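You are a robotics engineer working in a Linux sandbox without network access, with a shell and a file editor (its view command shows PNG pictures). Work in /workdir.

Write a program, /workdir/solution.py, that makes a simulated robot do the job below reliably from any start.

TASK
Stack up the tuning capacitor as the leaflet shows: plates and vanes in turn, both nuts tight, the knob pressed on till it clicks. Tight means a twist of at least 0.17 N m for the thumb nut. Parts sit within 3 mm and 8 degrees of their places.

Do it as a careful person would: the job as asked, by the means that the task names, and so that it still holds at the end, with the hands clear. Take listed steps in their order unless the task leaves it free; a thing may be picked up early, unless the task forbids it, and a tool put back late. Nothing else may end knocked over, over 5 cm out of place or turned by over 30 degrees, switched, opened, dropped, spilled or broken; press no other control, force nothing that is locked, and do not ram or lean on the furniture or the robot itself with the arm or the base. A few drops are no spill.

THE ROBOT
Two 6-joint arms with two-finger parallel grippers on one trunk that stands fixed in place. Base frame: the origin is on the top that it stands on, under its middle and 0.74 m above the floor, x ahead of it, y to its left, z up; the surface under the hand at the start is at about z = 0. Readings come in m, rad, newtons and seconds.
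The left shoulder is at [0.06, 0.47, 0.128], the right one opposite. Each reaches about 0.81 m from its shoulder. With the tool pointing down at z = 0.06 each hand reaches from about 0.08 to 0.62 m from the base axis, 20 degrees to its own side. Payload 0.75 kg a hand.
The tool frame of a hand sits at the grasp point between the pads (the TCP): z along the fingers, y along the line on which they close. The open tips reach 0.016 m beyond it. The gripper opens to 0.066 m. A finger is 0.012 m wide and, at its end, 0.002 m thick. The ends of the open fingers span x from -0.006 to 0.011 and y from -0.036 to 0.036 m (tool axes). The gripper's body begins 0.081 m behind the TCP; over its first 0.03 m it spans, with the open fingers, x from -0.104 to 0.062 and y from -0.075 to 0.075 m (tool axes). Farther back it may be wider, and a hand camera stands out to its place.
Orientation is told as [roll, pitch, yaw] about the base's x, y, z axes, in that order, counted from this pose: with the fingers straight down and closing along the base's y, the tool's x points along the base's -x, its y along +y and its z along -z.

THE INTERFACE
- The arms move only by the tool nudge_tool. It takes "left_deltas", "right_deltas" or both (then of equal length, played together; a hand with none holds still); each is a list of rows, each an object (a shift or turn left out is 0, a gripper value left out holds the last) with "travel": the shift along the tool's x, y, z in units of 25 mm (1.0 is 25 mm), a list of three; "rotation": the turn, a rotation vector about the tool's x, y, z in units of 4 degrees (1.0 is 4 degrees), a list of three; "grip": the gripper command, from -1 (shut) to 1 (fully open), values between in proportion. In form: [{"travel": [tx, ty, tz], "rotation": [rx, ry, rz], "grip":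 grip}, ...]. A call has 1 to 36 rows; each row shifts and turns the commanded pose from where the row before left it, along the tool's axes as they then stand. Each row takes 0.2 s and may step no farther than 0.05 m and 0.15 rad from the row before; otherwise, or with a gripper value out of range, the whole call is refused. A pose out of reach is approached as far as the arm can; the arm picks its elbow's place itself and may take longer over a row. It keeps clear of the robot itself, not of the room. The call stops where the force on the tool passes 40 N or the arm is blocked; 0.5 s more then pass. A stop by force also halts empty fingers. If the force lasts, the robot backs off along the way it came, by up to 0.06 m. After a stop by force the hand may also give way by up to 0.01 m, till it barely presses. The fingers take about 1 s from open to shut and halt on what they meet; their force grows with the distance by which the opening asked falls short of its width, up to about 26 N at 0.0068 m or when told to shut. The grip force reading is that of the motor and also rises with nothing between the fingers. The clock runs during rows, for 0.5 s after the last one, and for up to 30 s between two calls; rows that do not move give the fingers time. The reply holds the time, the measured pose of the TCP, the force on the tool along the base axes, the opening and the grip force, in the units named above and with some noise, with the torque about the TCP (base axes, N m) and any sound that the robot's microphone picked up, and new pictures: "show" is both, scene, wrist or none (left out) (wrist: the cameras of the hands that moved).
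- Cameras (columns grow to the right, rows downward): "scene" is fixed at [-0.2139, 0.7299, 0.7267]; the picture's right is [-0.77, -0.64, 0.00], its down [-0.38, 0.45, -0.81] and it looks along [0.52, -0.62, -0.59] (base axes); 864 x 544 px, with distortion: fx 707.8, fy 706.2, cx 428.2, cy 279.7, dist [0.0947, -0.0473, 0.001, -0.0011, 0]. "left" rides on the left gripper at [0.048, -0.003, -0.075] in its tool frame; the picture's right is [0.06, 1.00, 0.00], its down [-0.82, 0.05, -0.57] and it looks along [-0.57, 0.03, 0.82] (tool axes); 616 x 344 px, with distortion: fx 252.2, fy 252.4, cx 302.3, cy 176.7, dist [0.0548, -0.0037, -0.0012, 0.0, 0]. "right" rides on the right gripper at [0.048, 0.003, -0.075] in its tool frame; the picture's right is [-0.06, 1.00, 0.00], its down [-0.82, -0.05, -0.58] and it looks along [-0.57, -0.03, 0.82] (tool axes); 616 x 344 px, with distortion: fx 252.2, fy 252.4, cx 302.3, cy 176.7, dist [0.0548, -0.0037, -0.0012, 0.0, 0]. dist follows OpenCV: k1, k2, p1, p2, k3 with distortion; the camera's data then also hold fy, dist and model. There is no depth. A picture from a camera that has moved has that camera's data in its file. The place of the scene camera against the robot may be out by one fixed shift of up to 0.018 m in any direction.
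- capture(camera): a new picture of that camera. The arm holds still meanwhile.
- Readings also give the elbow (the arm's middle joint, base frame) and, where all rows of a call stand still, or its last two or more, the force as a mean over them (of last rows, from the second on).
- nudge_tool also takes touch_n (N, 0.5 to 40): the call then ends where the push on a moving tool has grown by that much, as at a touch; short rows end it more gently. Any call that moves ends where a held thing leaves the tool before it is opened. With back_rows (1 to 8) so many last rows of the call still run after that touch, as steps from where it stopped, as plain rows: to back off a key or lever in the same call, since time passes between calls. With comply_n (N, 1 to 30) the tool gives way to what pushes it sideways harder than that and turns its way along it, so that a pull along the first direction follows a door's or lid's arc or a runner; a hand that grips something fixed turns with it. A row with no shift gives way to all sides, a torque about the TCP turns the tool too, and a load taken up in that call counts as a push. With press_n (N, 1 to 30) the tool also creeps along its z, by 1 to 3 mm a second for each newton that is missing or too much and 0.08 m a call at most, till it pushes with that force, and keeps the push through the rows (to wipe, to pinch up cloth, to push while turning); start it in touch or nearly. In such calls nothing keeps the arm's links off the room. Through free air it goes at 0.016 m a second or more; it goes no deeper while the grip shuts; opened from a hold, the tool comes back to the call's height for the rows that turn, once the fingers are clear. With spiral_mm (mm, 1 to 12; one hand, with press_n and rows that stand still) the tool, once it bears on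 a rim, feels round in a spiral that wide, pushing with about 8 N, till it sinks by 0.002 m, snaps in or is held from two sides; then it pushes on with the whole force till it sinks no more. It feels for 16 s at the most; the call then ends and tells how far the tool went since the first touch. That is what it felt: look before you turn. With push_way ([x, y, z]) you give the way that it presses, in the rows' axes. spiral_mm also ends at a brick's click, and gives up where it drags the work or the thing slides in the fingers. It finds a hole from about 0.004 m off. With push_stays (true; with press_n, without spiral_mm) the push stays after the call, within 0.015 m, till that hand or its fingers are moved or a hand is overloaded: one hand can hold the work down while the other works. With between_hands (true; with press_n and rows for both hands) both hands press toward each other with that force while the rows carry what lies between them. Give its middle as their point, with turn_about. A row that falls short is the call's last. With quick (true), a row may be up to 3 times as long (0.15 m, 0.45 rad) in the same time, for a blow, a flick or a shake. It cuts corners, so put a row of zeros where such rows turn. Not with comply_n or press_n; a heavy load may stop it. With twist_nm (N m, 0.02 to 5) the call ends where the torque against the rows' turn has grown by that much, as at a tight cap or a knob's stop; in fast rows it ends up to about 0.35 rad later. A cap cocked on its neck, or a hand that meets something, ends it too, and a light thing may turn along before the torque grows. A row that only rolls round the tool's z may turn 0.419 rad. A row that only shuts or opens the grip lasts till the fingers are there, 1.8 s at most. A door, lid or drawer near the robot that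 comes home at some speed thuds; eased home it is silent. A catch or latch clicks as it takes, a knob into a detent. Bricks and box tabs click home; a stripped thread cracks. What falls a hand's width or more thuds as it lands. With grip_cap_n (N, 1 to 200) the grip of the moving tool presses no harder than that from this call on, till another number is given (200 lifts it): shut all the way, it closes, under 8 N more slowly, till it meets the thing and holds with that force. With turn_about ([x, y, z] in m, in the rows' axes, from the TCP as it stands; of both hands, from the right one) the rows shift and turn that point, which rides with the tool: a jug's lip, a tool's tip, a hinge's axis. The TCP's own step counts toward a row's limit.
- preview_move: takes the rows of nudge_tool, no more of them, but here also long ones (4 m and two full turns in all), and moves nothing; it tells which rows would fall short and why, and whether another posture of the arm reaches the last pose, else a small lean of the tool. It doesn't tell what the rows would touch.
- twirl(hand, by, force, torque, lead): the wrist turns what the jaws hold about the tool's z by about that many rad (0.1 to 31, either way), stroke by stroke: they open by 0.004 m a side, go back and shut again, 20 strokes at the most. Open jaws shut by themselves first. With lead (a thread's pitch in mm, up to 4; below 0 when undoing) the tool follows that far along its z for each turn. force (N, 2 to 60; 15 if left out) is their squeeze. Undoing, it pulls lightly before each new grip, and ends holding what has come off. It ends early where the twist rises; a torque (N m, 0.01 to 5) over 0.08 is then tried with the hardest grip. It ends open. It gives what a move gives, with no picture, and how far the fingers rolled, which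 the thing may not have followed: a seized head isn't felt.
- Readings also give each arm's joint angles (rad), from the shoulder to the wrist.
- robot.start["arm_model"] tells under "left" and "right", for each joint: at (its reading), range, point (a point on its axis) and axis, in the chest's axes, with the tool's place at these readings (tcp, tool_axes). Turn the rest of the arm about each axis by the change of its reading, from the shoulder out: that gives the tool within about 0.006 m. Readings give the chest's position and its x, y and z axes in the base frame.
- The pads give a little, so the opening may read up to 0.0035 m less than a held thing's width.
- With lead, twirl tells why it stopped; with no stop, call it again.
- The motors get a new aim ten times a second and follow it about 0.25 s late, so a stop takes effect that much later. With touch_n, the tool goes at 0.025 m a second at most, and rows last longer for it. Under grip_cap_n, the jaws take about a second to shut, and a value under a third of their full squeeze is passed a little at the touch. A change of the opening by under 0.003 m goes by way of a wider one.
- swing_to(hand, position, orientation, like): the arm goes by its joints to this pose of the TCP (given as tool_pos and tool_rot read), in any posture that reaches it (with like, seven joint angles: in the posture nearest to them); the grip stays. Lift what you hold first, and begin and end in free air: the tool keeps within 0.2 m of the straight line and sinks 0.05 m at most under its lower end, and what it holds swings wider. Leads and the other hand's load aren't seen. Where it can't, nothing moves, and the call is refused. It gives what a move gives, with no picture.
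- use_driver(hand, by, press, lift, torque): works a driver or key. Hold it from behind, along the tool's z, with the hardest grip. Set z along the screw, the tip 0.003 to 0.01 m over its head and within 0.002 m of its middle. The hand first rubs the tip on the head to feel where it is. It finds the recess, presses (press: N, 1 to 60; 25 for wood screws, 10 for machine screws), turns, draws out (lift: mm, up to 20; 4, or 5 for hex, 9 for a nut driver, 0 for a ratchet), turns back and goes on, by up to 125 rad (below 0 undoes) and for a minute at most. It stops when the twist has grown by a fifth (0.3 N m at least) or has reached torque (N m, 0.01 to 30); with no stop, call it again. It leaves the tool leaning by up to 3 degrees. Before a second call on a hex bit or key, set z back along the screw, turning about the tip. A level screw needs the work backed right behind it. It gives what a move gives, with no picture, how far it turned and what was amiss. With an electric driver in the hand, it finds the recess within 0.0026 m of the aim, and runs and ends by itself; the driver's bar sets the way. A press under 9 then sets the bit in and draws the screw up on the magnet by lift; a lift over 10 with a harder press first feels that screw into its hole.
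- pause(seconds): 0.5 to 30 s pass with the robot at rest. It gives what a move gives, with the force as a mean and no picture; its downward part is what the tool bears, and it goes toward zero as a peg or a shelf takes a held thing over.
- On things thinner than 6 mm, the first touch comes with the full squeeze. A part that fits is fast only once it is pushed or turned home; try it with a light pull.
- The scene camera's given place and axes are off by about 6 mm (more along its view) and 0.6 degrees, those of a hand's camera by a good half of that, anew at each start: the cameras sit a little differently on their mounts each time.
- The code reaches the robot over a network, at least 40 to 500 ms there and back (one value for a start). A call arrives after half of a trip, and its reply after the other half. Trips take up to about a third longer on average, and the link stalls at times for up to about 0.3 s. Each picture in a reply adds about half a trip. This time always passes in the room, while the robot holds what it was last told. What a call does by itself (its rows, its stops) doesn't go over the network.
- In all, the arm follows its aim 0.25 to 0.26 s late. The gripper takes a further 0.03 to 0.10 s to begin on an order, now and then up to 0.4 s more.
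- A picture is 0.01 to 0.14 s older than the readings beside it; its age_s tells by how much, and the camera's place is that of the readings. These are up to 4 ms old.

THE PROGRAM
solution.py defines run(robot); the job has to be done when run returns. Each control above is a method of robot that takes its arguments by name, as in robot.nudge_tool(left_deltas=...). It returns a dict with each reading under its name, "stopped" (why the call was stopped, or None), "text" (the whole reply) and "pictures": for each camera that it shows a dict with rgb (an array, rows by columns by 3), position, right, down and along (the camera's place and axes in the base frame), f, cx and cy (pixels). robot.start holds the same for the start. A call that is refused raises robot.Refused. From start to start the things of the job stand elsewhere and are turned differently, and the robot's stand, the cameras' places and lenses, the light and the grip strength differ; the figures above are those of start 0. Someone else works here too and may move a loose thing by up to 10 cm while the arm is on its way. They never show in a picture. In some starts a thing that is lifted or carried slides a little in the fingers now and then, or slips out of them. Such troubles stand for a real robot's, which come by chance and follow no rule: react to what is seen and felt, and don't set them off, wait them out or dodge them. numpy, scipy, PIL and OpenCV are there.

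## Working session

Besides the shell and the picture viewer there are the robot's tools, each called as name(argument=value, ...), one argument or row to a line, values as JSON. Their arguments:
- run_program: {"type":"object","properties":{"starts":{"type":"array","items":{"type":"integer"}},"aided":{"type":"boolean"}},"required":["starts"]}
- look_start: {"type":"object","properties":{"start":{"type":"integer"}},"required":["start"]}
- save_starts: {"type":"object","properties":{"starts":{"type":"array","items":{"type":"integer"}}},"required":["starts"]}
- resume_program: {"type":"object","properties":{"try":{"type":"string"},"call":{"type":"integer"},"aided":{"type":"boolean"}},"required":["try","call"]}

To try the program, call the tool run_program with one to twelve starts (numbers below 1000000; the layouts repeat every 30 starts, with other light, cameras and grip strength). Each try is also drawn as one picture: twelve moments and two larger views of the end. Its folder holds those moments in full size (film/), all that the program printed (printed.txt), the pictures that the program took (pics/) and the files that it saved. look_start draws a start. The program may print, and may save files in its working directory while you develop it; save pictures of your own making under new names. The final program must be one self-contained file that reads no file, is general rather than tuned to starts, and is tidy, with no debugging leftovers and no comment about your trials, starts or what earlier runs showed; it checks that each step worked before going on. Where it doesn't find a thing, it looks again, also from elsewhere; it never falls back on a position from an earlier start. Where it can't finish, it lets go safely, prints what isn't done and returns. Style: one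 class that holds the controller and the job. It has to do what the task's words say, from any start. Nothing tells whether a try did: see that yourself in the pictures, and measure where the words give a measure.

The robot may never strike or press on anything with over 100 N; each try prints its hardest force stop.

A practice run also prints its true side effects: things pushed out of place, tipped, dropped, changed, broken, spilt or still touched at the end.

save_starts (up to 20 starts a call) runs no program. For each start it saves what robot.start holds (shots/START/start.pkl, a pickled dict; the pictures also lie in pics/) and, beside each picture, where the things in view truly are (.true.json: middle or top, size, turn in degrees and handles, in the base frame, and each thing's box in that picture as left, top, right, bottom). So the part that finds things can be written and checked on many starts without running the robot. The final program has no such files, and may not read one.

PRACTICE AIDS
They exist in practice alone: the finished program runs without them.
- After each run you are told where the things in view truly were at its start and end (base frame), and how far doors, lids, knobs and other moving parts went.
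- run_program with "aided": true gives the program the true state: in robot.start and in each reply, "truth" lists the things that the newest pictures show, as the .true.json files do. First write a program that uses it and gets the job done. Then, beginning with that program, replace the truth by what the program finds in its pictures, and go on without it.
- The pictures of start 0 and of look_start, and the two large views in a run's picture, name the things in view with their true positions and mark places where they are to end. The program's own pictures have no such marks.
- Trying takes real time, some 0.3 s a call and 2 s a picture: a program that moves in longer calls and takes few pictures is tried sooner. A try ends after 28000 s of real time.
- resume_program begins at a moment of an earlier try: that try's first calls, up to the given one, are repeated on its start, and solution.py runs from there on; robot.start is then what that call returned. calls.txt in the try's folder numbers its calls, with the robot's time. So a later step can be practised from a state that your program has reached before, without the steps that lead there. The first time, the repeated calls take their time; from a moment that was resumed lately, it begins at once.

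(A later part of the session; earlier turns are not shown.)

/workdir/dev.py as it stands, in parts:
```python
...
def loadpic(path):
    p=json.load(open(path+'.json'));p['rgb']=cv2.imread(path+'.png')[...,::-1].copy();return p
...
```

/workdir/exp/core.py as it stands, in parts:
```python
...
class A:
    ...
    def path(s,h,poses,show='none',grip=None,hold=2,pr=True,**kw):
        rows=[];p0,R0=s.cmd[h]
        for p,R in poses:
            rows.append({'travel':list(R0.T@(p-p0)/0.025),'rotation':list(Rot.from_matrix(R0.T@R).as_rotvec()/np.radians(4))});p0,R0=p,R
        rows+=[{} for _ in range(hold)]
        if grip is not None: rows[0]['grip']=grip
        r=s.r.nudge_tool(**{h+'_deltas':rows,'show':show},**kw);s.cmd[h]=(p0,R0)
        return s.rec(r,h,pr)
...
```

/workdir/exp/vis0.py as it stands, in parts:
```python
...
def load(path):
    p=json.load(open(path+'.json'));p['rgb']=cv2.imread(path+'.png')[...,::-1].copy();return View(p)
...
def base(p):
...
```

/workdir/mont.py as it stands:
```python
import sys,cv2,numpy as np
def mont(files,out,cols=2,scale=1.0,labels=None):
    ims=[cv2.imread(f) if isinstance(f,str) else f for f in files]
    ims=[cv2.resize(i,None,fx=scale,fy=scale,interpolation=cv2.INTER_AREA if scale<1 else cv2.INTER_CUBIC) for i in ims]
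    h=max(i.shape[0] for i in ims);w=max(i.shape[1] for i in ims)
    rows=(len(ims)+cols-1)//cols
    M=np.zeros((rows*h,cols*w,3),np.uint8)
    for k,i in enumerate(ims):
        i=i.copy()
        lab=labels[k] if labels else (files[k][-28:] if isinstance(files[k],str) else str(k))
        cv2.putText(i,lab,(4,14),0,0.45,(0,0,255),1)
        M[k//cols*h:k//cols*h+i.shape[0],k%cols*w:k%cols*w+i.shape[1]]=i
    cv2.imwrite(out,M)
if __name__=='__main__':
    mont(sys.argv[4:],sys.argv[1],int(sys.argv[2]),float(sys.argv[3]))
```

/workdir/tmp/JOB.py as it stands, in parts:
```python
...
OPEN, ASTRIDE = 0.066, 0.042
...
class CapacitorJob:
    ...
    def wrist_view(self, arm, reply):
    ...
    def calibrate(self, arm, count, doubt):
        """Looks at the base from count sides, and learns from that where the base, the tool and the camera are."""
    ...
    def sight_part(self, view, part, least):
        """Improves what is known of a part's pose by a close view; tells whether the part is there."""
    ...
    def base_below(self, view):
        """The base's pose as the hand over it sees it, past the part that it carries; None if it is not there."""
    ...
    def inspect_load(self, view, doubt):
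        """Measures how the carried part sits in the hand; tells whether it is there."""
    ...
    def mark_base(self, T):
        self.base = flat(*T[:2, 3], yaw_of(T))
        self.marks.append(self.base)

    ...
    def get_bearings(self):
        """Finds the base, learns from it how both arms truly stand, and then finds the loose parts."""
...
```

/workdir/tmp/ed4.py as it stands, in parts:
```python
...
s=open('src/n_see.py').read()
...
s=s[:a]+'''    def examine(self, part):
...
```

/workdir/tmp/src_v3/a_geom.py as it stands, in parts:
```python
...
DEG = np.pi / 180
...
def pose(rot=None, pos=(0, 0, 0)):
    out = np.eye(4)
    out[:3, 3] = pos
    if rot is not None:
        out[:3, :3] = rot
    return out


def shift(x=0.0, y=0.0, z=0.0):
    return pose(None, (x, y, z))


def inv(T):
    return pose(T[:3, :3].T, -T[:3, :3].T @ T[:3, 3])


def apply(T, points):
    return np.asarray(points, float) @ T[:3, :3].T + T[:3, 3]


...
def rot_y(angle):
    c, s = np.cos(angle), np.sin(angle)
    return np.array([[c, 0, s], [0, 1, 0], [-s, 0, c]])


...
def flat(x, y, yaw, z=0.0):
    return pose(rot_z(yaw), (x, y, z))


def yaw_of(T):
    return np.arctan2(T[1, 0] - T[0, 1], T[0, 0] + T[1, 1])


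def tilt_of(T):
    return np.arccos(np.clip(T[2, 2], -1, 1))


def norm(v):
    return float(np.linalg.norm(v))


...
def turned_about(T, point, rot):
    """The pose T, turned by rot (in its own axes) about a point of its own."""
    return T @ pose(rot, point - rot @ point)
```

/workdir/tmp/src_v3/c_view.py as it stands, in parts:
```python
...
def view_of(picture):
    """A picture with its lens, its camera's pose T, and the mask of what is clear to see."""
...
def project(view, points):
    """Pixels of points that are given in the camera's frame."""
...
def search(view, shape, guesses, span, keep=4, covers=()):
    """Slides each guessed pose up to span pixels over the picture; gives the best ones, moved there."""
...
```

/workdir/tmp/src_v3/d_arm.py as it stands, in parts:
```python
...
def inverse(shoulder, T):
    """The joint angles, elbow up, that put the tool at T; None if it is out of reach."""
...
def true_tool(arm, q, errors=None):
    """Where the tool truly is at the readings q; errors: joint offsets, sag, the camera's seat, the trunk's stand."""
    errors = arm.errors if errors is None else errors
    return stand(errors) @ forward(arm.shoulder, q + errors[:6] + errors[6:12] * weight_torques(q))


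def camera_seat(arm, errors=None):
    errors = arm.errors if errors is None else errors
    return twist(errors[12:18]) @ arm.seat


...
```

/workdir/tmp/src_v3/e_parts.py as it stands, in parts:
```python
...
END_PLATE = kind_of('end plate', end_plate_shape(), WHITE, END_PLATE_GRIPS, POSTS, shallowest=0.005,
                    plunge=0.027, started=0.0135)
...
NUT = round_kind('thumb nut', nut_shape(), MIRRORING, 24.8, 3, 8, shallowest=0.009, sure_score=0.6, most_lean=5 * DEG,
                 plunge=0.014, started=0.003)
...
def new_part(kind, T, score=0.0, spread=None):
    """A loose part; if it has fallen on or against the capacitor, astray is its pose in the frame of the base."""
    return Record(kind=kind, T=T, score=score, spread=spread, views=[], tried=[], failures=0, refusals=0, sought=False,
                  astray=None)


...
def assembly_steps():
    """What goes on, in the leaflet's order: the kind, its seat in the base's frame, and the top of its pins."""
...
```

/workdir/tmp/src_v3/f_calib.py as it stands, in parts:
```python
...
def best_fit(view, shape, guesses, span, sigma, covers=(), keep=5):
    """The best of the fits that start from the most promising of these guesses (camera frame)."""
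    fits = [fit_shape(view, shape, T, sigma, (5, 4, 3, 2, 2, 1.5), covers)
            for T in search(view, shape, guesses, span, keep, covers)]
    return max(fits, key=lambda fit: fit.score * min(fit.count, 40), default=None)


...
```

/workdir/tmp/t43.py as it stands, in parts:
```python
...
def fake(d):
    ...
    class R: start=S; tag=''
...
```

```bash
cd /workdir && cat > tmp/t52.py <<'E'
exec(open('tmp/t43.py').read())
import cv2
from mont import mont
d='041_start4039'
j=fake(d);j.find_parts=lambda V,l:None;j.clear_map=lambda:None;j.get_bearings()
for h in j.F: j.F[h]=[f for f in j.F[h] if int(os.path.basename(f)[:3])>=60]
j.base=flat(0.301,-0.044,-97*DEG);j.mark_base(j.base)
for a in j.arms[::-1]: print(j.calibrate(a,2,.02))
print('base',j.base[:3,3],yaw_of(j.base)/DEG,tilt_of(j.base)/DEG)
def V(n,width):
    a=[a for a in j.arms if n.endswith(a.hand)][0]
    p=loadpic(f'runs/{d}/pics/{n}')
    a.q=inverse(a.shoulder,view_of(p).T@inv(a.seat));a.width=width
    return j.wrist_view(a,{'pictures':{a.hand:p}})
steps=assembly_steps();R=j.arms[1]
def show(n,w,k):
    j.stack=steps[:k];v=V(n,w);b0=j.base.copy();s=j.base_below(v)
    print(n,None if s is None else (s[:3,3].round(4),round(yaw_of(s)/DEG,1),'post',apply(s,steps[10].seat[:3,3]).round(4)),'changed' if norm(b0-j.base)>1e-9 else '')
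    return v,s
show('257_left',OPEN,8);show('283_right',OPEN,9)
g=NUT.grips[0];ims=[]
def draw(v,items):
    im=cv2.imread(f'runs/{d}/pics/{v.n}.png');im=(255*(im/255.)**0.55).astype(np.uint8);im=cv2.resize(im,None,fx=3,fy=3,interpolation=cv2.INTER_CUBIC)
    for pts,c in items:
        for p in project(v,pts): cv2.circle(im,(int(p[0]*3+1),int(p[1]*3+1)),1,c,-1)
    return im[0:600,660:1140]
for short in (0,.002,.004):
  print('short',short)
  R.load=Record(kind=NUT,T=shift(z=short)@inv(g.T),width=.024)
  for n,db in (('292_right',.004),('294_right',.002),('298_right',.002)):
    v=V(n,.024);v.n=n;ok=j.inspect_load(v,db);T=true_tool(R,R.q)@R.load.T
    print(n,ok,R.load.T[:3,3].round(4),R.load.T[:3,2].round(3),'nut at',T[:3,3].round(4),tilt_of(T)/DEG)
    items=[(apply(inv(v.T)@T,NUT.points),(0,0,255))]
    if n!='292_right':
        b=j.base.copy();s=show(n,.024,10)[1];j.base=b
        if s is not None: items.append((apply(inv(v.T)@s@steps[8].seat,END_PLATE.points),(255,0,0)))
    if short!=.002: ims.append(draw(v,items))
mont(ims,'tmp/m1.png',3,0.8)
E
python tmp/t52.py; python mont.py tmp/m2.png 2 0.6 runs/042_start4039/pics/*right.png; ls runs/042_start4039/pics/
```

```text
True
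True
base [ 0.2995 -0.045  -0.0001] -97.07486647946997 0.006202923961373198
257_left (array([ 0.3005, -0.0451,  0.0005]), np.float64(-97.2), 'post', array([0.3199, 0.0006, 0.0795])) 
283_right (array([ 0.3003, -0.0451,  0.0007]), np.float64(-96.7), 'post', array([0.3191, 0.0005, 0.0799])) 
short 0
292_right True [-0.0004 -0.0002  0.023 ] [-0.096  0.014 -0.995] nut at [ 0.1249 -0.0941  0.0766] 4.545955575238948
294_right True [-0.0004 -0.0003  0.023 ] [-0.091  0.015 -0.996] nut at [0.318  0.0018 0.1056] 4.085733459567913
294_right (array([ 0.3003, -0.0442, -0.0002]), np.float64(-97.0), 'post', array([0.3203, 0.002 , 0.0783])) 
298_right True [-0.0003 -0.0004  0.023 ] [-0.095  0.014 -0.995] nut at [0.3179 0.0019 0.0914] 4.3053845531013115
298_right (array([ 0.3006, -0.044 , -0.0005]), np.float64(-97.0), 'post', array([0.3197, 0.0018, 0.0786])) 
short 0.002
292_right True [-0.0001 -0.0002  0.0226] [-0.104  0.011 -0.995] nut at [ 0.1248 -0.0944  0.077 ] 4.9274829142619
294_right True [-0.0002 -0.0003  0.0228] [-0.1    0.011 -0.995] nut at [0.3179 0.0017 0.1058] 4.5144826258759565
294_right (array([ 0.3003, -0.0442, -0.0002]), np.float64(-97.0), 'post', array([0.3203, 0.002 , 0.0783])) 
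298_right True [-0.0004 -0.0003  0.0231] [-0.096  0.011 -0.995] nut at [0.318  0.0019 0.0913] 4.282937209301488
298_right (array([ 0.3006, -0.044 , -0.0005]), np.float64(-97.0), 'post', array([0.3197, 0.0018, 0.0786])) 
short 0.004
292_right True [-0.0003 -0.0002  0.0229] [-0.1    0.013 -0.995] nut at [ 0.1249 -0.0942  0.0768] 4.7741600264575945
294_right True [-0.0003 -0.0003  0.0229] [-0.096  0.014 -0.995] nut at [0.318  0.0017 0.1057] 4.327262323865593
294_right (array([ 0.3003, -0.0442, -0.0002]), np.float64(-97.0), 'post', array([0.3203, 0.002 , 0.0783])) 
298_right True [-0.0005 -0.0004  0.0232] [-0.092  0.014 -0.996] nut at [0.318  0.002  0.0912] 4.124466175209793
298_right (array([ 0.3006, -0.044 , -0.0005]), np.float64(-97.0), 'post', array([0.3197, 0.0018, 0.0786])) 
301_right.json
301_right.png
301_scene.json
301_scene.png
302_right.json
302_right.png
302_scene.json
302_scene.png
303_right.json
303_right.png
303_scene.json
303_scene.png
304_right.json
304_right.png
304_scene.json
304_scene.png
```

View /workdir/tmp/m1.png

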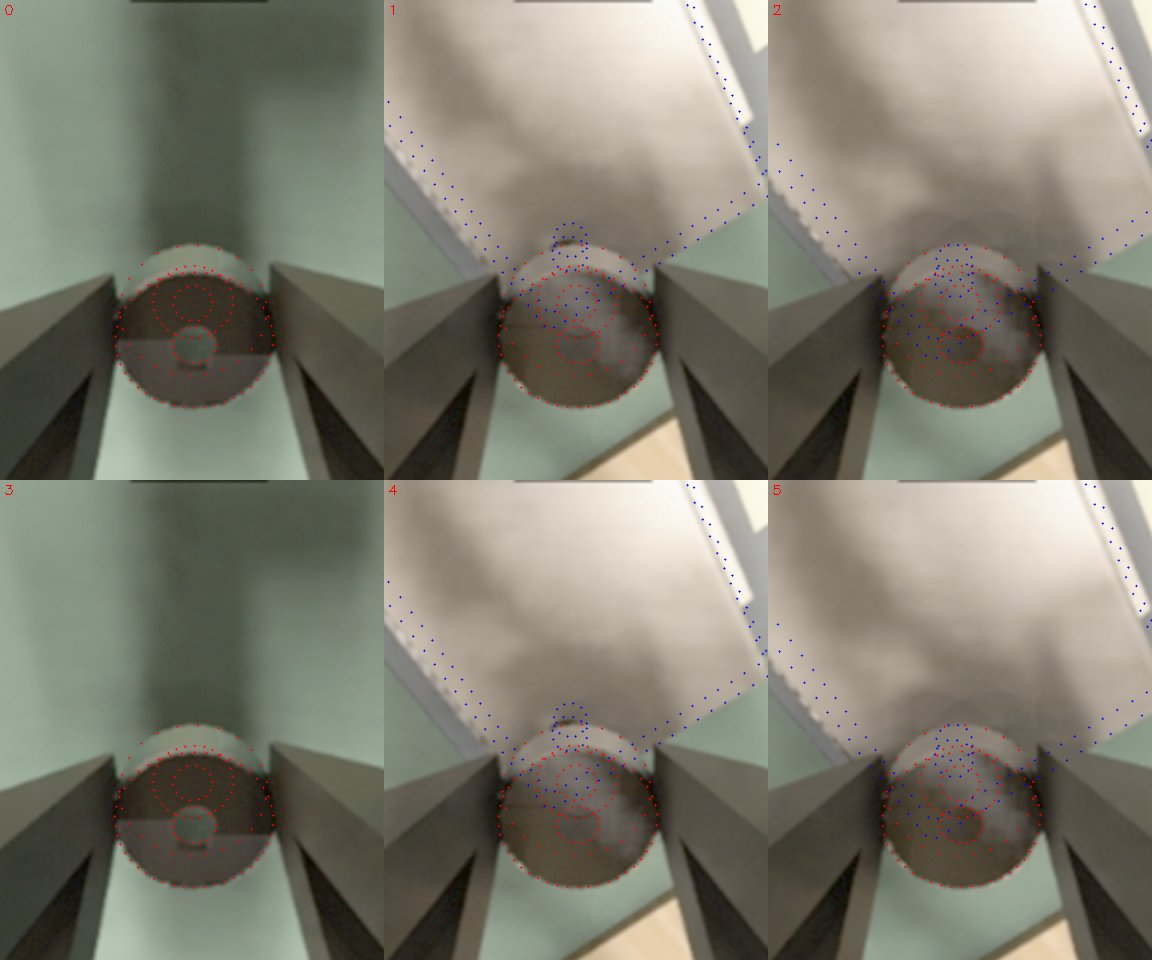

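```bash
cd /workdir && python - <<'E'
s=open('tmp/t52.py').read()
s=s[:s.index('for short in')]+'''
seat=camera_seat(R)
for n in ('286_right',):
    v=V(n,.039);p=new_part(NUT,shift(.125,-.093,0),0.5);j.parts=[p];print(j.sight_part(v,p,.6),p.T[:3,3].round(4),tilt_of(p.T)/DEG,p.score,'tool',true_tool(R,R.q)[:3,2].round(3))
for n in ('292_right','294_right','298_right'):
    v=V(n,.024);tool=true_tool(R,R.q);print(n,'tool',tool[:3,3].round(4),tool[:3,2].round(3),'up in tool',tool[2,:3].round(3))
    for pit in (-.04,0,.03,.06,.1):
      for z in (0,.004):
        T0=turned_about(shift(z=z)@inv(g.T),np.array([0,0,.008]),np.eye(3));T0=shift(z=.012)@pose(rot_y(pit))@shift(z=-.012)@T0
        f=best_fit(v,NUT.shape,[inv(seat)@shift(z=dz)@T0 for dz in(-.001,.001)],10,[.003]*3+[.005]*3);L=seat@f.T
        print('  ',pit,z,round(f.score,2),f.count,L[:3,3].round(4),L[:3,2].round(3),(tool@L)[:3,3].round(4))
'''
open('tmp/t53.py','w').write(s)
E
python tmp/t53.py; grep -n "#dbg" src/*.py | grep -i "hole\|start\|tipped" | cut -c1-220; ls runs/036_*/ | head -12
```

```text
True
True
base [ 0.2995 -0.045  -0.0001] -97.07486647946997 0.006202923961373198
257_left (array([ 0.3005, -0.0451,  0.0005]), np.float64(-97.2), 'post', array([0.3199, 0.0006, 0.0795])) 
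283_right (array([ 0.3003, -0.0451,  0.0007]), np.float64(-96.7), 'post', array([0.3191, 0.0005, 0.0799])) 
True [ 0.1269 -0.093   0.0062] 1.665445738517334 0.7093097039039958 tool [ 0.018  0.028 -0.999]
292_right tool [ 0.1242 -0.095   0.0996] [ 0.019  0.023 -1.   ] up in tool [-0.023 -0.018 -1.   ]
   -0.04 0 0.55 57 [-0.0015 -0.0001  0.0235] [ 0.028 -0.001 -1.   ] [ 0.1248 -0.093   0.0762]
   -0.04 0.004 0.49 57 [-0.0017 -0.0001  0.0237] [ 0.051  0.001 -0.999] [ 0.1248 -0.0928  0.076 ]
   0 0 0.62 57 [-0.001  -0.0002  0.0233] [-0.008 -0.001 -1.   ] [ 0.1248 -0.0934  0.0764]
   0 0.004 0.6 57 [-0.0014 -0.0002  0.0237] [ 0.011  0.001 -1.   ] [ 0.1249 -0.0931  0.076 ]
   0.03 0 0.64 56 [-0.0008 -0.0001  0.023 ] [-0.038 -0.    -0.999] [ 0.1247 -0.0937  0.0767]
   0.03 0.004 0.61 60 [-0.0027 -0.0003  0.0258] [-0.019  0.001 -1.   ] [ 0.125  -0.0917  0.0739]
   0.06 0 0.68 57 [-0.0005 -0.      0.0228] [-0.068 -0.    -0.998] [ 0.1247 -0.094   0.0769]
   0.06 0.004 0.66 58 [-0.002  -0.0002  0.025 ] [-0.045  0.001 -0.999] [ 0.1249 -0.0925  0.0748]
   0.1 0 0.72 57 [-0.0003 -0.0001  0.0228] [-0.097  0.    -0.995] [ 0.1247 -0.0942  0.0769]
   0.1 0.004 0.72 57 [-0.0006 -0.0001  0.0233] [-0.085  0.001 -0.996] [ 0.1248 -0.0939  0.0764]
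294_right tool [0.3173 0.0013 0.1286] [ 0.014  0.017 -1.   ] up in tool [-0.022 -0.001 -1.   ]
   -0.04 0 0.49 57 [-0.0015 -0.0002  0.0236] [ 0.04   0.003 -0.999] [0.3187 0.0028 0.105 ]
   -0.04 0.004 0.47 57 [-0.0016 -0.0001  0.0238] [ 0.047  0.004 -0.999] [0.3187 0.0029 0.1049]
   0 0 0.6 57 [-0.0011 -0.0002  0.0233] [-0.009  0.006 -1.   ] [0.3184 0.0024 0.1053]
   0 0.004 0.57 57 [-0.0015 -0.0002  0.0238] [ 0.011  0.001 -1.   ] [0.3186 0.0028 0.1048]
   0.03 0 0.6 56 [-0.0007 -0.0002  0.023 ] [-0.03   0.004 -1.   ] [0.3182 0.0021 0.1056]
   0.03 0.004 0.6 57 [-0.0012 -0.0002  0.0237] [-0.007  0.002 -1.   ] [0.3185 0.0026 0.105 ]
   0.06 0 0.57 56 [-0.0006 -0.0001  0.023 ] [-0.069  0.003 -0.998] [0.3181 0.002  0.1056]
   0.06 0.004 0.57 56 [-0.0008 -0.0001  0.0233] [-0.036  0.002 -0.999] [0.3182 0.0022 0.1053]
   0.1 0 0.59 56 [-0.0002 -0.0001  0.0226] [-0.096  0.    -0.995] [0.3178 0.0017 0.106 ]
   0.1 0.004 0.61 57 [-0.0008 -0.0002  0.0235] [-0.077  0.002 -0.997] [0.3182 0.0022 0.1051]
298_right tool [0.317  0.0015 0.1144] [ 0.021  0.014 -1.   ] up in tool [-0.024 -0.009 -1.   ]
   -0.04 0 0.47 57 [-0.0015 -0.0002  0.0236] [ 0.04   0.    -0.999] [0.3185 0.0029 0.0909]
   -0.04 0.004 0.47 57 [-0.0016 -0.0002  0.0238] [ 0.048  0.001 -0.999] [0.3186 0.0031 0.0907]
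   0 0 0.55 57 [-0.0012 -0.0002  0.0235] [-0. -0. -1.] [0.3184 0.0027 0.091 ]
   0 0.004 0.54 57 [-0.0015 -0.0002  0.0238] [ 0.011  0.001 -1.   ] [0.3185 0.0029 0.0907]
   0.03 0 0.57 57 [-0.0007 -0.0003  0.0231] [-0.042  0.003 -0.999] [0.3181 0.0023 0.0913]
   0.03 0.004 0.59 59 [-0.003  -0.0003  0.0262] [-0.007  0.002 -1.   ] [0.3195 0.0041 0.0883]
   0.06 0 0.63 57 [-0.0006 -0.0003  0.0232] [-0.068  0.003 -0.998] [0.3181 0.0022 0.0913]
   0.06 0.004 0.6 58 [-0.0022 -0.0002  0.0253] [-0.037  0.002 -0.999] [0.319  0.0035 0.0892]
   0.1 0 0.66 56 [-0.0003 -0.0002  0.0229] [-0.096  0.    -0.995] [0.3178 0.0019 0.0916]
   0.1 0.004 0.65 57 [-0.0005 -0.0003  0.0232] [-0.085  0.001 -0.996] [0.318  0.0021 0.0913]
src/p_mount.py:51:            self.say('plunged', self.offsets(arm, seat @ shift(z=rise)), tipped, self.reply[arm.hand + '_force'])  #dbg
src/p_mount.py:67:        return (apply(inv(T) @ true_tool(arm, arm.q) @ arm.load.T, arm.load.kind.holes) - arm.load.kind.holes).ravel() * 1e3  #dbg
runs/036_start2011/:
calls.txt
film
film.png
pics
printed.txt
solution.py

runs/036_start2014/:
calls.txt
film
film.png
```

```bash
cd /workdir && sed -n 1,66p src/p_mount.py | grep -n "dbg" | cut -c1-200; ls runs/03[0-5]_start*/ | grep -v "^$" | sort | uniq -c | sort -rn | head -8; f=$(ls runs/035_*/*.txt | grep -v "calls\|printed" | head -1); echo $f; grep -n -B3 -A2 plunged $f | tail -40 | cut -c1-220
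```

```text
45:            self.say('over', self.offsets(arm, seat @ shift(z=rise)))  #dbg
51:            self.say('plunged', self.offsets(arm, seat @ shift(z=rise)), tipped, self.reply[arm.hand + '_force'])  #dbg
66:    def offsets(self, arm, T):  #dbg
     32 solution.py
     32 printed.txt
     32 film.png
     32 calls.txt
     24 trace.txt
     24 log.pkl
     18 pics
     18 film
```

```bash
cd /workdir && ls runs/*/trace.txt | wc -l; f=$(ls runs/*/trace.txt | tail -1); echo $f; grep -n -B8 -A3 plunged $f | tail -42 | cut -c1-200
```

```text
95
runs/038_start2026/trace.txt
```

```bash
cd /workdir && grep -c plunged runs/*/trace.txt | grep -v ":0" | wc -l; f=$(grep -l plunged runs/035_*/trace.txt | tail -1); echo $f; grep -n -B5 -A3 plunged $f | tail -32 | cut -c1-200
```

```text
71
grep: runs/035_*/trace.txt: No such file or directory
```

```bash
cd /workdir && f=$(grep -l plunged runs/03[0-4]_*/trace.txt | tail -3 | head -1); echo $f; grep -l plunged runs/*/trace.txt | cut -c6-8 | uniq -c | tr '\n' ' '; grep -n -B5 -A3 plunged $f </dev/null | tail -32 | cut -c1-200
```

```text
runs/032_start351/trace.txt
      4 012       1 014       1 016       4 023       8 025       8 026       7 027       8 028       8 029       8 030       6 031       8 032 119-75 293s load (0.68 239 [-0.7 -0.2 0.9 -2.7 8.1 1.2])
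120-75 293s below (0.78 208 [0.9 0.2 -0.2 -0.6 -5.9 3.6])
121-76 296s settle 1 [-0.3 -0.1 1.6 -0.3 -0.1 1.9]
122-76 296s over [0.5 0.0 7.6 0.5 0.0 8.7]
123-77 298s load (0.70 240 [0.6 0.2 -0.3 5.5 -18.6 -1.4])
124:77 298s plunged [-0.0 -0.2 -11.4 -0.0 -0.4 -11.0] 0.0194 (-0.90 0.0000 0.90)
125-78 301s lowered -0.0020 [0.1 -0.4 0.9 0.1 -0.3 1.3] (-0.60 -0.70 7.60)
126-81 307s below (0.76 452 [0.6 0.4 0.1 2.5 -1.2 -0.3])
127-81 307s SEAT plate 0.73 248 [0.7 0.2 -1.4 24.4 -16.2 5.2] -0.20 (0.73 0.72 0.51 0.51 0.46 0.36 0.33 0.29 0.12 0.10 0.0900 0.0900 0.10 0.0900 0.0800 0.11 0.10 0.11 0.12 0.12 0.0900 0.10 0.0700 0.08
--
141-92 337s load (0.78 130 [-0.3 -2.2 -0.7 -3.8 -4.3 49.2])
142-92 337s below (0.83 145 [-0.9 -0.4 0.2 -1.0 2.8 -0.1])
143-94 342s settle 2 [0.0682 0.0554 0.8656]
144-94 342s over [-0.4 0.2 7.0]
145-95 345s load (0.82 131 [0.0 0.0 -0.1 -0.6 -5.5 -0.3])
146:95 345s plunged [1.3 -1.3 -10.9] 0.0055 (-0.20 -2.70 -0.30)
147-96 347s lowered 0.0372 [0.5 -1.0 38.3] (1.10 0.90 1.40)
148-97 349s lowered -0.0020 [0.0 -1.2 0.3] (-0.30 0.0000 8.00)
149-100 355s below (0.70 318 [-0.8 -0.6 -0.1 -3.3 2.0 0.2])
--
239-180 663s load (0.77 127 [-0.1 -0.1 -0.3 -4.4 -0.7 -0.6])
240-180 663s below (0.65 120 [-0.6 -0.6 0.1 -2.5 2.7 0.6])
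241-183 670s settle 3 [0.9771 -0.1433 0.1525]
242-183 670s over [-0.3 1.1 6.3]
243-184 672s load (0.82 127 [0.0 -0.0 0.1 3.3 1.6 -1.6])
244:184 672s plunged [1.1 -0.5 -11.0] 0.0037 (0.20 -0.10 1.30)
245-185 675s lowered 0.0252 [0.3 -1.3 24.2] (-1.60 -2.10 -0.30)
246-186 677s lowered -0.0020 [-0.2 -1.3 0.2] (-0.60 -0.80 7.80)
247-189 682s below (0.64 250 [-0.4 -0.6 -0.1 -4.2 0.6 1.1])
```

```bash
cd /workdir && cat > tmp/t54.py <<'E'
import glob,re
rows=[]
for f in sorted(glob.glob('runs/0[23]*/trace.txt')):
    if f[5:8]<'026': continue
    L=open(f).read().split('\n');kind=None
    for i,l in enumerate(L):
        m=re.search(r'(thumb nut|end plate|collar|knob|vane|plate)',l)
        if m and 'TRUTH' not in l and len(l)<260: kind=m.group(1)
        if ' plunged ' in l and kind in('thumb nut','knob','collar'):
            v=[float(x) for x in l.split('[')[1].split(']')[0].split()]
            if len(v)!=3: continue
            ov=[x for x in L[max(0,i-4):i] if ' over ' in x];ld=[x for x in L[max(0,i-2):i] if ' load ' in x]
            o=[float(x) for x in ov[-1].split('[')[1].split(']')[0].split()]
            dl=[float(x) for x in ld[-1].split('[')[1].split(']')[0].split()]
            fz=l.split('(')[1].rstrip(')').split()[-1]
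            rows.append((kind,v[2],v[0],v[1],o[2],dl[2],fz,L[i+1].split()[2],f[5:-10]))
for k in('thumb nut','knob','collar'):
    r=sorted(x for x in rows if x[0]==k);print(k,len(r))
    print(' z:',' '.join('%.1f'%x[1] for x in r))
    print(' dz:',' '.join('%.1f'%x for x in sorted(x[5] for x in r)))
    for x in r[-14 if k=='thumb nut' else -6:]: print('  ',x[1:])
E
python tmp/t54.py; grep -n "say('load'" src/*.py | cut -c1-200
```

```text
thumb nut 81
 z: -9.4 -9.2 -9.0 -8.9 -8.8 -8.7 -8.7 -8.6 -8.6 -8.5 -8.5 -8.4 -8.3 -8.3 -8.0 -8.0 -7.9 -7.9 -7.8 -7.8 -7.7 -7.6 -7.6 -7.6 -7.6 -7.4 -7.3 -7.3 -7.3 -7.2 -7.2 -7.1 -7.0 -7.0 -6.9 -6.9 -6.9 -6.8 -6.8 -6.8 -6.8 -6.6 -6.6 -6.5 -6.5 -6.3 -6.3 -6.1 -5.7 -5.7 -5.4 -3.7 -3.6 -3.5 -3.5 -3.2 -2.9 -2.5 -2.5 -2.5 -2.4 -2.2 -2.1 -1.9 -1.9 -1.7 -1.6 -1.3 -1.2 -1.2 -1.2 -1.1 -1.1 -1.1 -1.0 -1.0 -0.9 -0.9 -0.8 -0.5 -0.2
 dz: -3.3 -2.1 -2.0 -1.9 -1.5 -1.3 -1.2 -1.1 -1.1 -1.1 -1.0 -1.0 -0.9 -0.9 -0.9 -0.8 -0.7 -0.7 -0.6 -0.6 -0.5 -0.5 -0.5 -0.4 -0.4 -0.3 -0.3 -0.3 -0.3 -0.3 -0.3 -0.3 -0.3 -0.3 -0.3 -0.3 -0.2 -0.2 -0.2 -0.2 -0.2 -0.1 -0.1 -0.1 0.0 -0.0 0.0 0.0 0.1 0.1 0.1 0.1 0.1 0.1 0.1 0.1 0.1 0.1 0.1 0.2 0.2 0.2 0.2 0.2 0.2 0.3 0.3 0.3 0.3 0.3 0.3 0.3 0.3 0.4 0.4 0.5 0.6 0.6 0.7 1.8 3.6
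   (-1.3, -1.7, -0.5, 7.2, 0.3, '7.60', 'load', '026_start14')
   (-1.2, -1.5, -0.5, 6.4, 0.0, '6.70', 'load', '026_start23')
   (-1.2, -0.7, 1.0, 7.3, 0.1, '7.60', 'load', '027_start5')
   (-1.2, -0.1, 1.9, 5.9, 0.1, '9.10', 'load', '026_start14')
   (-1.1, -1.4, -1.5, 6.7, 0.3, '8.30', 'load', '026_start18')
   (-1.1, -1.1, 1.4, 6.0, 0.1, '7.20', 'load', '027_start8')
   (-1.1, -0.1, 0.9, 5.6, -0.2, '8.90', 'load', '028_start51')
   (-1.0, 0.5, 1.5, 5.4, -0.2, '7.30', 'load', '028_start51')
   (-1.0, 1.3, 2.6, 5.1, 0.4, '11.00', 'load', '028_start51')
   (-0.9, 0.1, 2.3, 7.4, 0.1, '6.70', 'load', '027_start8')
   (-0.9, 0.4, 2.3, 8.9, 0.2, '6.90', 'load', '026_start18')
   (-0.8, -1.8, -0.0, 6.9, 0.0, '7.90', 'load', '029_start131')
   (-0.5, 1.6, 0.3, 6.3, -0.2, '8.10', 'load', '028_start51')
   (-0.2, -3.0, -0.4, 6.1, 1.8, '9.60', 'load', '028_start56')
knob 31
 z: -12.5 -12.1 -11.7 -11.6 -11.6 -11.5 -11.3 -11.2 -11.2 -11.0 -10.8 -10.7 -10.7 -10.6 -10.5 -10.4 -9.7 -9.4 -9.1 -9.1 -8.5 -8.4 -8.4 -8.3 -8.3 -7.9 -2.7 -1.7 -0.9 -0.9 -0.8
 dz: -1.1 -0.5 -0.3 -0.3 -0.2 -0.2 -0.2 -0.2 -0.2 -0.2 -0.2 -0.2 -0.1 -0.1 -0.1 -0.1 -0.1 -0.1 -0.1 0.0 -0.0 0.0 0.0 -0.0 -0.0 0.0 0.1 0.1 0.2 0.4 2.1
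   (-7.9, 0.2, -0.1, 7.0, 0.1, '2.00', 'SOUND', '026_start18')
   (-2.7, -0.8, 0.4, 6.0, -0.1, '8.70', 'lowered', '026_start11')
   (-1.7, -3.4, 0.2, 7.6, 2.1, '9.50', 'load', '026_start9')
   (-0.9, -1.8, 0.5, 5.6, -0.0, '11.00', 'load', '028_start51')
   (-0.9, 0.7, 1.3, 5.4, 0.0, '10.90', 'load', '028_start51')
   (-0.8, -1.1, 0.9, 7.2, -0.1, '8.80', 'load', '028_start51')
collar 28
 z: -14.5 -12.8 -12.4 -12.4 -12.3 -12.0 -11.8 -11.6 -11.5 -11.3 -11.3 -11.2 -11.2 -11.2 -11.1 -11.1 -10.8 -10.8 -10.8 -10.6 -10.5 -10.5 -10.4 -10.2 -10.0 -9.9 -9.6 -9.2
 dz: -0.3 -0.3 -0.2 -0.2 -0.2 -0.1 -0.1 -0.1 -0.0 -0.0 0.0 0.0 0.0 0.0 0.1 0.1 0.1 0.1 0.1 0.2 0.2 0.2 0.2 0.3 0.3 0.4 0.5 0.5
   (-10.4, -0.4, -0.6, 7.9, 0.4, '2.20', 'lowered', '029_start131')
   (-10.2, -0.6, -0.2, 7.1, 0.3, '1.20', 'lowered', '028_start56')
   (-10.0, -0.0, -1.1, 6.4, 0.5, '0.70', 'lowered', '026_start24')
   (-9.9, 0.2, -0.0, 6.6, 0.0, '1.80', 'lowered', '028_start51')
   (-9.6, 0.2, 0.6, 7.3, 0.0, '1.30', 'lowered', '028_start46')
   (-9.2, 0.1, 0.3, 3.4, 0.1, '2.40', 'lowered', '026_start9')
src/n_see.py:224:        self.say('load', fit and (fit.score, fit.count, twist_of(inv(load.T) @ seat @ fit.T) * 1e3))  #dbg
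```

```bash
cd /workdir && cat >> tmp/t54.py <<'E'
print()
for x in sorted(x for x in rows if x[0]=='thumb nut' and -7<x[1]<-1.3): print(x[1:])
print([ (x[1],x[6]) for x in sorted(rows) if x[0]=='thumb nut' and x[1]<=-7])
print([ (x[1],x[6]) for x in sorted(rows) if x[0]=='knob'])
import itertools
print([(k[0][:3],k[1],[x[1] for x in g]) for k,g in itertools.groupby([x for x in rows if x[0]=='thumb nut'],key=lambda x:(x[0],x[-1]))])
E
python tmp/t54.py | sed -n '/^$/,$p'
```

```text
(-6.9, -0.3, -1.1, 5.9, 0.3, '2.90', 'stroke', '029_start130')
(-6.9, -0.0, -0.3, 7.7, -3.3, '3.10', 'stroke', '029_start140')
(-6.9, 0.5, 0.5, 5.6, -0.1, '4.90', 'stroke', '029_start149')
(-6.8, -0.3, 1.0, 6.3, 0.3, '4.60', 'stroke', '027_start8')
(-6.8, 0.0, -0.4, 6.2, -0.7, '4.30', 'stroke', '029_start148')
(-6.8, 0.3, 0.0, 4.9, -0.1, '4.50', 'stroke', '026_start11')
(-6.8, 0.9, -0.1, 7.3, 0.1, '2.70', 'stroke', '026_start14')
(-6.6, -0.3, -0.4, 5.6, -0.3, '5.90', 'stroke', '027_start6')
(-6.6, 0.7, 0.1, 7.4, -1.0, '1.60', 'stroke', '026_start11')
(-6.5, -0.2, 0.2, 7.0, 0.1, '2.50', 'stroke', '028_start47')
(-6.5, 0.2, 0.5, 7.6, 0.1, '1.60', 'stroke', '029_start148')
(-6.3, -0.3, -0.5, 6.5, 0.2, '1.80', 'stroke', '027_start1')
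(-6.3, 0.7, -0.1, 5.4, -0.5, '5.20', 'stroke', '029_start149')
(-6.1, -0.2, 0.3, 6.0, 0.6, '0.70', 'stroke', '026_start24')
(-5.7, -0.3, -0.5, 8.0, 0.6, '1.70', 'stroke', '028_start42')
(-5.7, 0.6, -0.6, 7.1, -0.3, '0.60', 'stroke', '027_start20')
(-5.4, 0.4, -0.6, 7.3, -0.3, '1.90', 'stroke', '027_start5')
(-3.7, 0.1, 0.6, 7.5, 0.0, '3.00', 'stroke', '026_start24')
(-3.6, -0.2, 0.6, 5.2, -0.0, '3.20', 'STOPPED', '026_start23')
(-3.5, -0.2, -0.7, 7.2, 0.1, '4.80', 'stroke', '029_start137')
(-3.5, -0.1, 0.4, 5.9, -0.4, '3.80', 'stroke', '027_start20')
(-3.2, 0.1, -0.3, 9.1, 0.5, '0.60', 'stroke', '029_start131')
(-2.9, -1.4, -0.4, 5.1, 0.2, '8.20', 'load', '026_start24')
(-2.5, -2.4, -0.7, 5.7, 0.1, '6.10', 'load', '029_start133')
(-2.5, -1.4, -0.4, 5.7, 0.4, '9.90', 'load', '026_start24')
(-2.5, -1.1, -0.9, 8.2, 0.3, '7.30', 'load', '029_start131')
(-2.4, -0.1, 1.3, 5.0, 0.3, '7.50', 'load', '028_start51')
(-2.2, 0.2, 1.7, 6.2, 0.2, '6.30', 'load', '028_start51')
(-2.1, -2.3, 0.4, 6.4, 0.3, '7.00', 'put', '026_start24')
(-1.9, -2.9, 0.1, 5.5, 3.6, '9.00', 'put', '028_start56')
(-1.9, -1.2, 0.6, 6.3, 0.1, '7.90', 'load', '026_start23')
(-1.7, -0.8, 0.4, 6.9, -0.3, '7.70', 'load', '026_start23')
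(-1.6, 0.1, 0.4, 3.9, 0.3, '8.20', 'load', '028_start51')
[(-9.4, '0.30'), (-9.2, '0.80'), (-9.0, '5.90'), (-8.9, '3.80'), (-8.8, '0.10'), (-8.7, '-2.20'), (-8.7, '4.00'), (-8.6, '0.40'), (-8.6, '2.60'), (-8.5, '2.10'), (-8.5, '3.40'), (-8.4, '0.50'), (-8.3, '3.10'), (-8.3, '2.30'), (-8.0, '0.90'), (-8.0, '6.90'), (-7.9, '2.40'), (-7.9, '0.90'), (-7.8, '3.50'), (-7.8, '3.90'), (-7.7, '5.20'), (-7.6, '4.60'), (-7.6, '0.60'), (-7.6, '2.30'), (-7.6, '1.10'), (-7.4, '3.20'), (-7.3, '0.0000'), (-7.3, '4.60'), (-7.3, '7.20'), (-7.2, '5.70'), (-7.2, '0.50'), (-7.1, '1.70'), (-7.0, '3.50'), (-7.0, '4.00')]
[(-12.5, '1.30'), (-12.1, '-0.10'), (-11.7, '0.90'), (-11.6, '2.10'), (-11.6, '1.70'), (-11.5, '0.80'), (-11.3, '0.50'), (-11.2, '-0.80'), (-11.2, '0.30'), (-11.0, '1.10'), (-10.8, '2.40'), (-10.7, '1.20'), (-10.7, '-0.30'), (-10.6, '3.20'), (-10.5, '-0.70'), (-10.4, '0.20'), (-9.7, '0.60'), (-9.4, '3.30'), (-9.1, '2.00'), (-9.1, '1.70'), (-8.5, '1.90'), (-8.4, '2.50'), (-8.4, '1.60'), (-8.3, '0.50'), (-8.3, '3.20'), (-7.9, '2.00'), (-2.7, '8.70'), (-1.7, '9.50'), (-0.9, '11.00'), (-0.9, '10.90'), (-0.8, '8.80')]
[('thu', '026_start11', [-6.6, -6.8]), ('thu', '026_start14', [-1.2, -6.8, -1.3, -8.6]), ('thu', '026_start18', [-0.9, -8.6, -1.1, -7.6]), ('thu', '026_start23', [-3.6, -1.9, -1.7, -1.2, -8.7]), ('thu', '026_start24', [-2.9, -2.1, -6.1, -2.5, -3.7]), ('thu', '026_start28', [-7.6, -9.0]), ('thu', '026_start9', [-7.9, -7.3]), ('thu', '027_start1', [-6.3, -9.2]), ('thu', '027_start10', [-7.4, -7.8]), ('thu', '027_start20', [-3.5, -5.7]), ('thu', '027_start4', [-9.4, -7.8]), ('thu', '027_start5', [-1.2, -5.4, -8.8]), ('thu', '027_start6', [-7.6, -6.6]), ('thu', '027_start8', [-6.8, -1.1, -0.9, -7.7]), ('thu', '028_start42', [-5.7, -7.2]), ('thu', '028_start46', [-7.0, -7.6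]), ('thu', '028_start47', [-6.5, -7.3]), ('thu', '028_start51', [-2.2, -2.4, -1.6, -1.0, -7.9, -0.5, -1.0, -1.1, -8.5]), ('thu', '028_start55', [-7.1, -7.0]), ('thu', '028_start56', [-1.9, -7.3, -0.2, -8.3]), ('thu', '029_start122', [-8.3, -8.4]), ('thu', '029_start130', [-7.2, -6.9]), ('thu', '029_start131', [-2.5, -3.2, -0.8, -8.0]), ('thu', '029_start133', [-8.9, -2.5, -8.7]), ('thu', '029_start137', [-8.5, -3.5]), ('thu', '029_start140', [-6.9, -8.0]), ('thu', '029_start148', [-6.8, -6.5]), ('thu', '029_start149', [-6.9, -6.3])]
```

```bash
cd /workdir && for f in runs/02[6-9]*/trace.txt runs/03*/trace.txt; do grep -H -E -A7 "plunged \[[-0-9.]+ [-0-9.]+ -3\.[2-7][0-9]*\]" $f | cut -c6-170; done | head -60; grep -E -A6 "plunged \[[-0-9.]+ [-0-9.]+ -2\.7\]" runs/026_start11/trace.txt | cut -c1-150
```

```text
026_start23/trace.txt:275 828s plunged [-0.2 0.6 -3.6] 0.0081 (0.60 -0.40 3.20)
026_start23/trace.txt-279 836s STOPPED stopped in row 8 (right hand): the torque grew by the amount asked; the commanded pose is now the measured one
026_start23/trace.txt-279 836s stroke 0.37 6.66 0.0220 (0.0400 -0.0800 -0.36) 33.50 ((0.0910 -115.00 0))
026_start23/trace.txt-284 847s stroke 1.25 5.44 0.0238 (-0.0400 0.25 0.0500) 33.40 ((0.0900 -44.00 0))
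026_start23/trace.txt-288 858s stroke 2.12 3.38 0.0237 (0.0200 0.11 0.0800) 33.20 ((0.0890 3.00 0))
026_start23/trace.txt-292 869s stroke 2.99 2.53 0.0235 (-0.0500 -0.11 0.11) 32.80 ((0.0880 52.00 0))
026_start23/trace.txt-296 880s stroke 3.87 4.60 0.0237 (0.0600 0.0800 0.0500) 33.00 ((0.0870 98.00 0))
026_start23/trace.txt-300 892s stroke 4.74 7.12 0.0234 (-0.0600 0.16 0.11) 32.90 ((0.0860 145.00 0))
026_start24/trace.txt:395 1050s plunged [0.1 0.6 -3.7] 0.0039 (-0.20 -2.60 3.00)
026_start24/trace.txt-399 1059s stroke 0.87 8.06 0.0237 (-0.0100 -0.0800 0.0300) 28.20 ((0.0900 103.00 0))
026_start24/trace.txt-401 1068s stroke 1.75 1.72 0.0239 (0.0000 -0.0700 0.0800) 28.30 ((0.0890 150.00 0))
026_start24/trace.txt-405 1078s stroke 2.62 3.23 0.0235 (0.0200 -0.0300 0.0800) 27.80 ((0.0880 -164.00 0))
026_start24/trace.txt-409 1088s stroke 3.49 5.86 0.0237 (-0.0400 -0.0300 0.0800) 27.70 ((0.0870 -119.00 0))
026_start24/trace.txt-413 1098s stroke 4.37 3.16 0.0238 (0.0600 0.0200 0.0200) 28.50 ((0.0870 -73.00 0))
026_start24/trace.txt-417 1110s stroke 5.24 4.73 0.0234 (0.0400 0.0200 0.0700) 27.90 ((0.0860 -24.00 0))
026_start24/trace.txt-421 1122s STOPPED stopped in row 15 (right hand): the torque grew by the amount asked; the commanded pose is now the measured one
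027_start20/trace.txt:267 788s plunged [-0.1 0.4 -3.5] 0.0046 (-0.20 -2.60 3.80)
027_start20/trace.txt-271 798s stroke 0.87 6.10 0.0242 (0.0400 -0.11 0.11) 24.40 ((0.0900 -43.00 0))
027_start20/trace.txt-275 810s stroke 1.75 3.46 0.0239 (-0.0600 -0.13 0.0800) 23.80 ((0.0890 3.00 0))
027_start20/trace.txt-277 818s stroke 2.62 0.37 0.0238 (-0.13 -0.0900 0.0500) 24.60 ((0.0880 49.00 0))
027_start20/trace.txt-279 827s stroke 3.49 0.48 0.0240 (0.15 -0.0800 0.0600) 24.10 ((0.0870 94.00 0))
027_start20/trace.txt-281 835s stroke 4.36 1.80 0.0239 (-0.0100 0.14 0.0500) 24.10 ((0.0870 140.00 0))
027_start20/trace.txt-283 844s stroke 5.24 2.39 0.0239 (0.12 -0.0600 0.0400) 24.30 ((0.0860 -175.00 0))
027_start20/trace.txt-285 852s STOPPED stopped in row 15 (right hand): the torque grew by the amount asked; the commanded pose is now the measured one
029_start131/trace.txt:288 886s plunged [0.1 -0.3 -3.2] 0.0045 (0.90 0.20 0.60)
029_start131/trace.txt-292 897s stroke 0.87 5.42 0.0233 (-0.0100 0.14 0.11) 33.00 ()
029_start131/trace.txt-294 905s stroke 1.75 1.67 0.0240 (0.17 -0.0300 0.0600) 33.40 ()
029_start131/trace.txt-298 916s stroke 2.62 2.89 0.0237 (-0.14 -0.0100 0.0200) 33.40 ()
029_start131/trace.txt-300 925s stroke 3.49 1.80 0.0239 (-0.0900 -0.17 0.0600) 33.00 ()
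029_start131/trace.txt-302 934s stroke 4.37 2.13 0.0239 (-0.14 -0.0500 0.0900) 33.00 ()
029_start131/trace.txt-304 942s stroke 5.24 0.70 0.0238 (-0.12 -0.0800 0.0800) 33.30 ()
029_start131/trace.txt-306 951s STOPPED stopped in row 15 (right hand): the torque grew by the amount asked; the commanded pose is now the measured one
029_start137/trace.txt:427 1162s plunged [-0.2 -0.7 -3.5] 0.0037 (-1.40 0.90 4.80)
029_start137/trace.txt-431 1172s stroke 0.87 9.72 0.0234 (0.16 -0.0300 0.0400) 32.90 ()
029_start137/trace.txt-435 1182s stroke 1.74 3.35 0.0239 (0.10 0.0600 0.0900) 32.80 ()
029_start137/trace.txt-439 1192s stroke 2.62 2.52 0.0238 (0.0700 0.10 0.0700) 32.80 ()
029_start137/trace.txt-441 1200s stroke 3.49 1.54 0.0243 (0.0800 0.0200 0.0400) 32.80 ()
029_start137/trace.txt-443 1208s stroke 4.36 1.45 0.0238 (0.0800 -0.0200 0.10) 33.40 ()
029_start137/trace.txt-445 1216s stroke 5.23 1.31 0.0237 (0.0600 0.10 0.0700) 32.60 ()
029_start137/trace.txt-447 1226s STOPPED stopped in row 15 (left hand): the torque grew by the amount asked; the commanded pose is now the measured one
489 1354s plunged [-0.8 0.4 -2.7] 0.0047 (-1.50 -4.90 8.70)
490 1356s lowered -0.0020 [1.5 0.9 1.6] (1.50 2.60 2.50)
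491 1358s SOUND heard snap
495 1364s below (0.83 130 [0.5 0.8 1.5 5.1 2.3 0.4])
495 1364s SEAT knob 0.68 54 [-0.3 0.1 0.3 2.1 6.9 -0.0] -0.0847 (0.68 0.66 0.38 0.35 0.30 0.21)
495 1364s TRUTH ((thumb n [294.0 -87.0 85.0] -68.00 0) (fluted  [274.0 -37.0 100.0] 94.00 0))
500 1372s real time 2618.50 cpu 198.52 pictures 163
```

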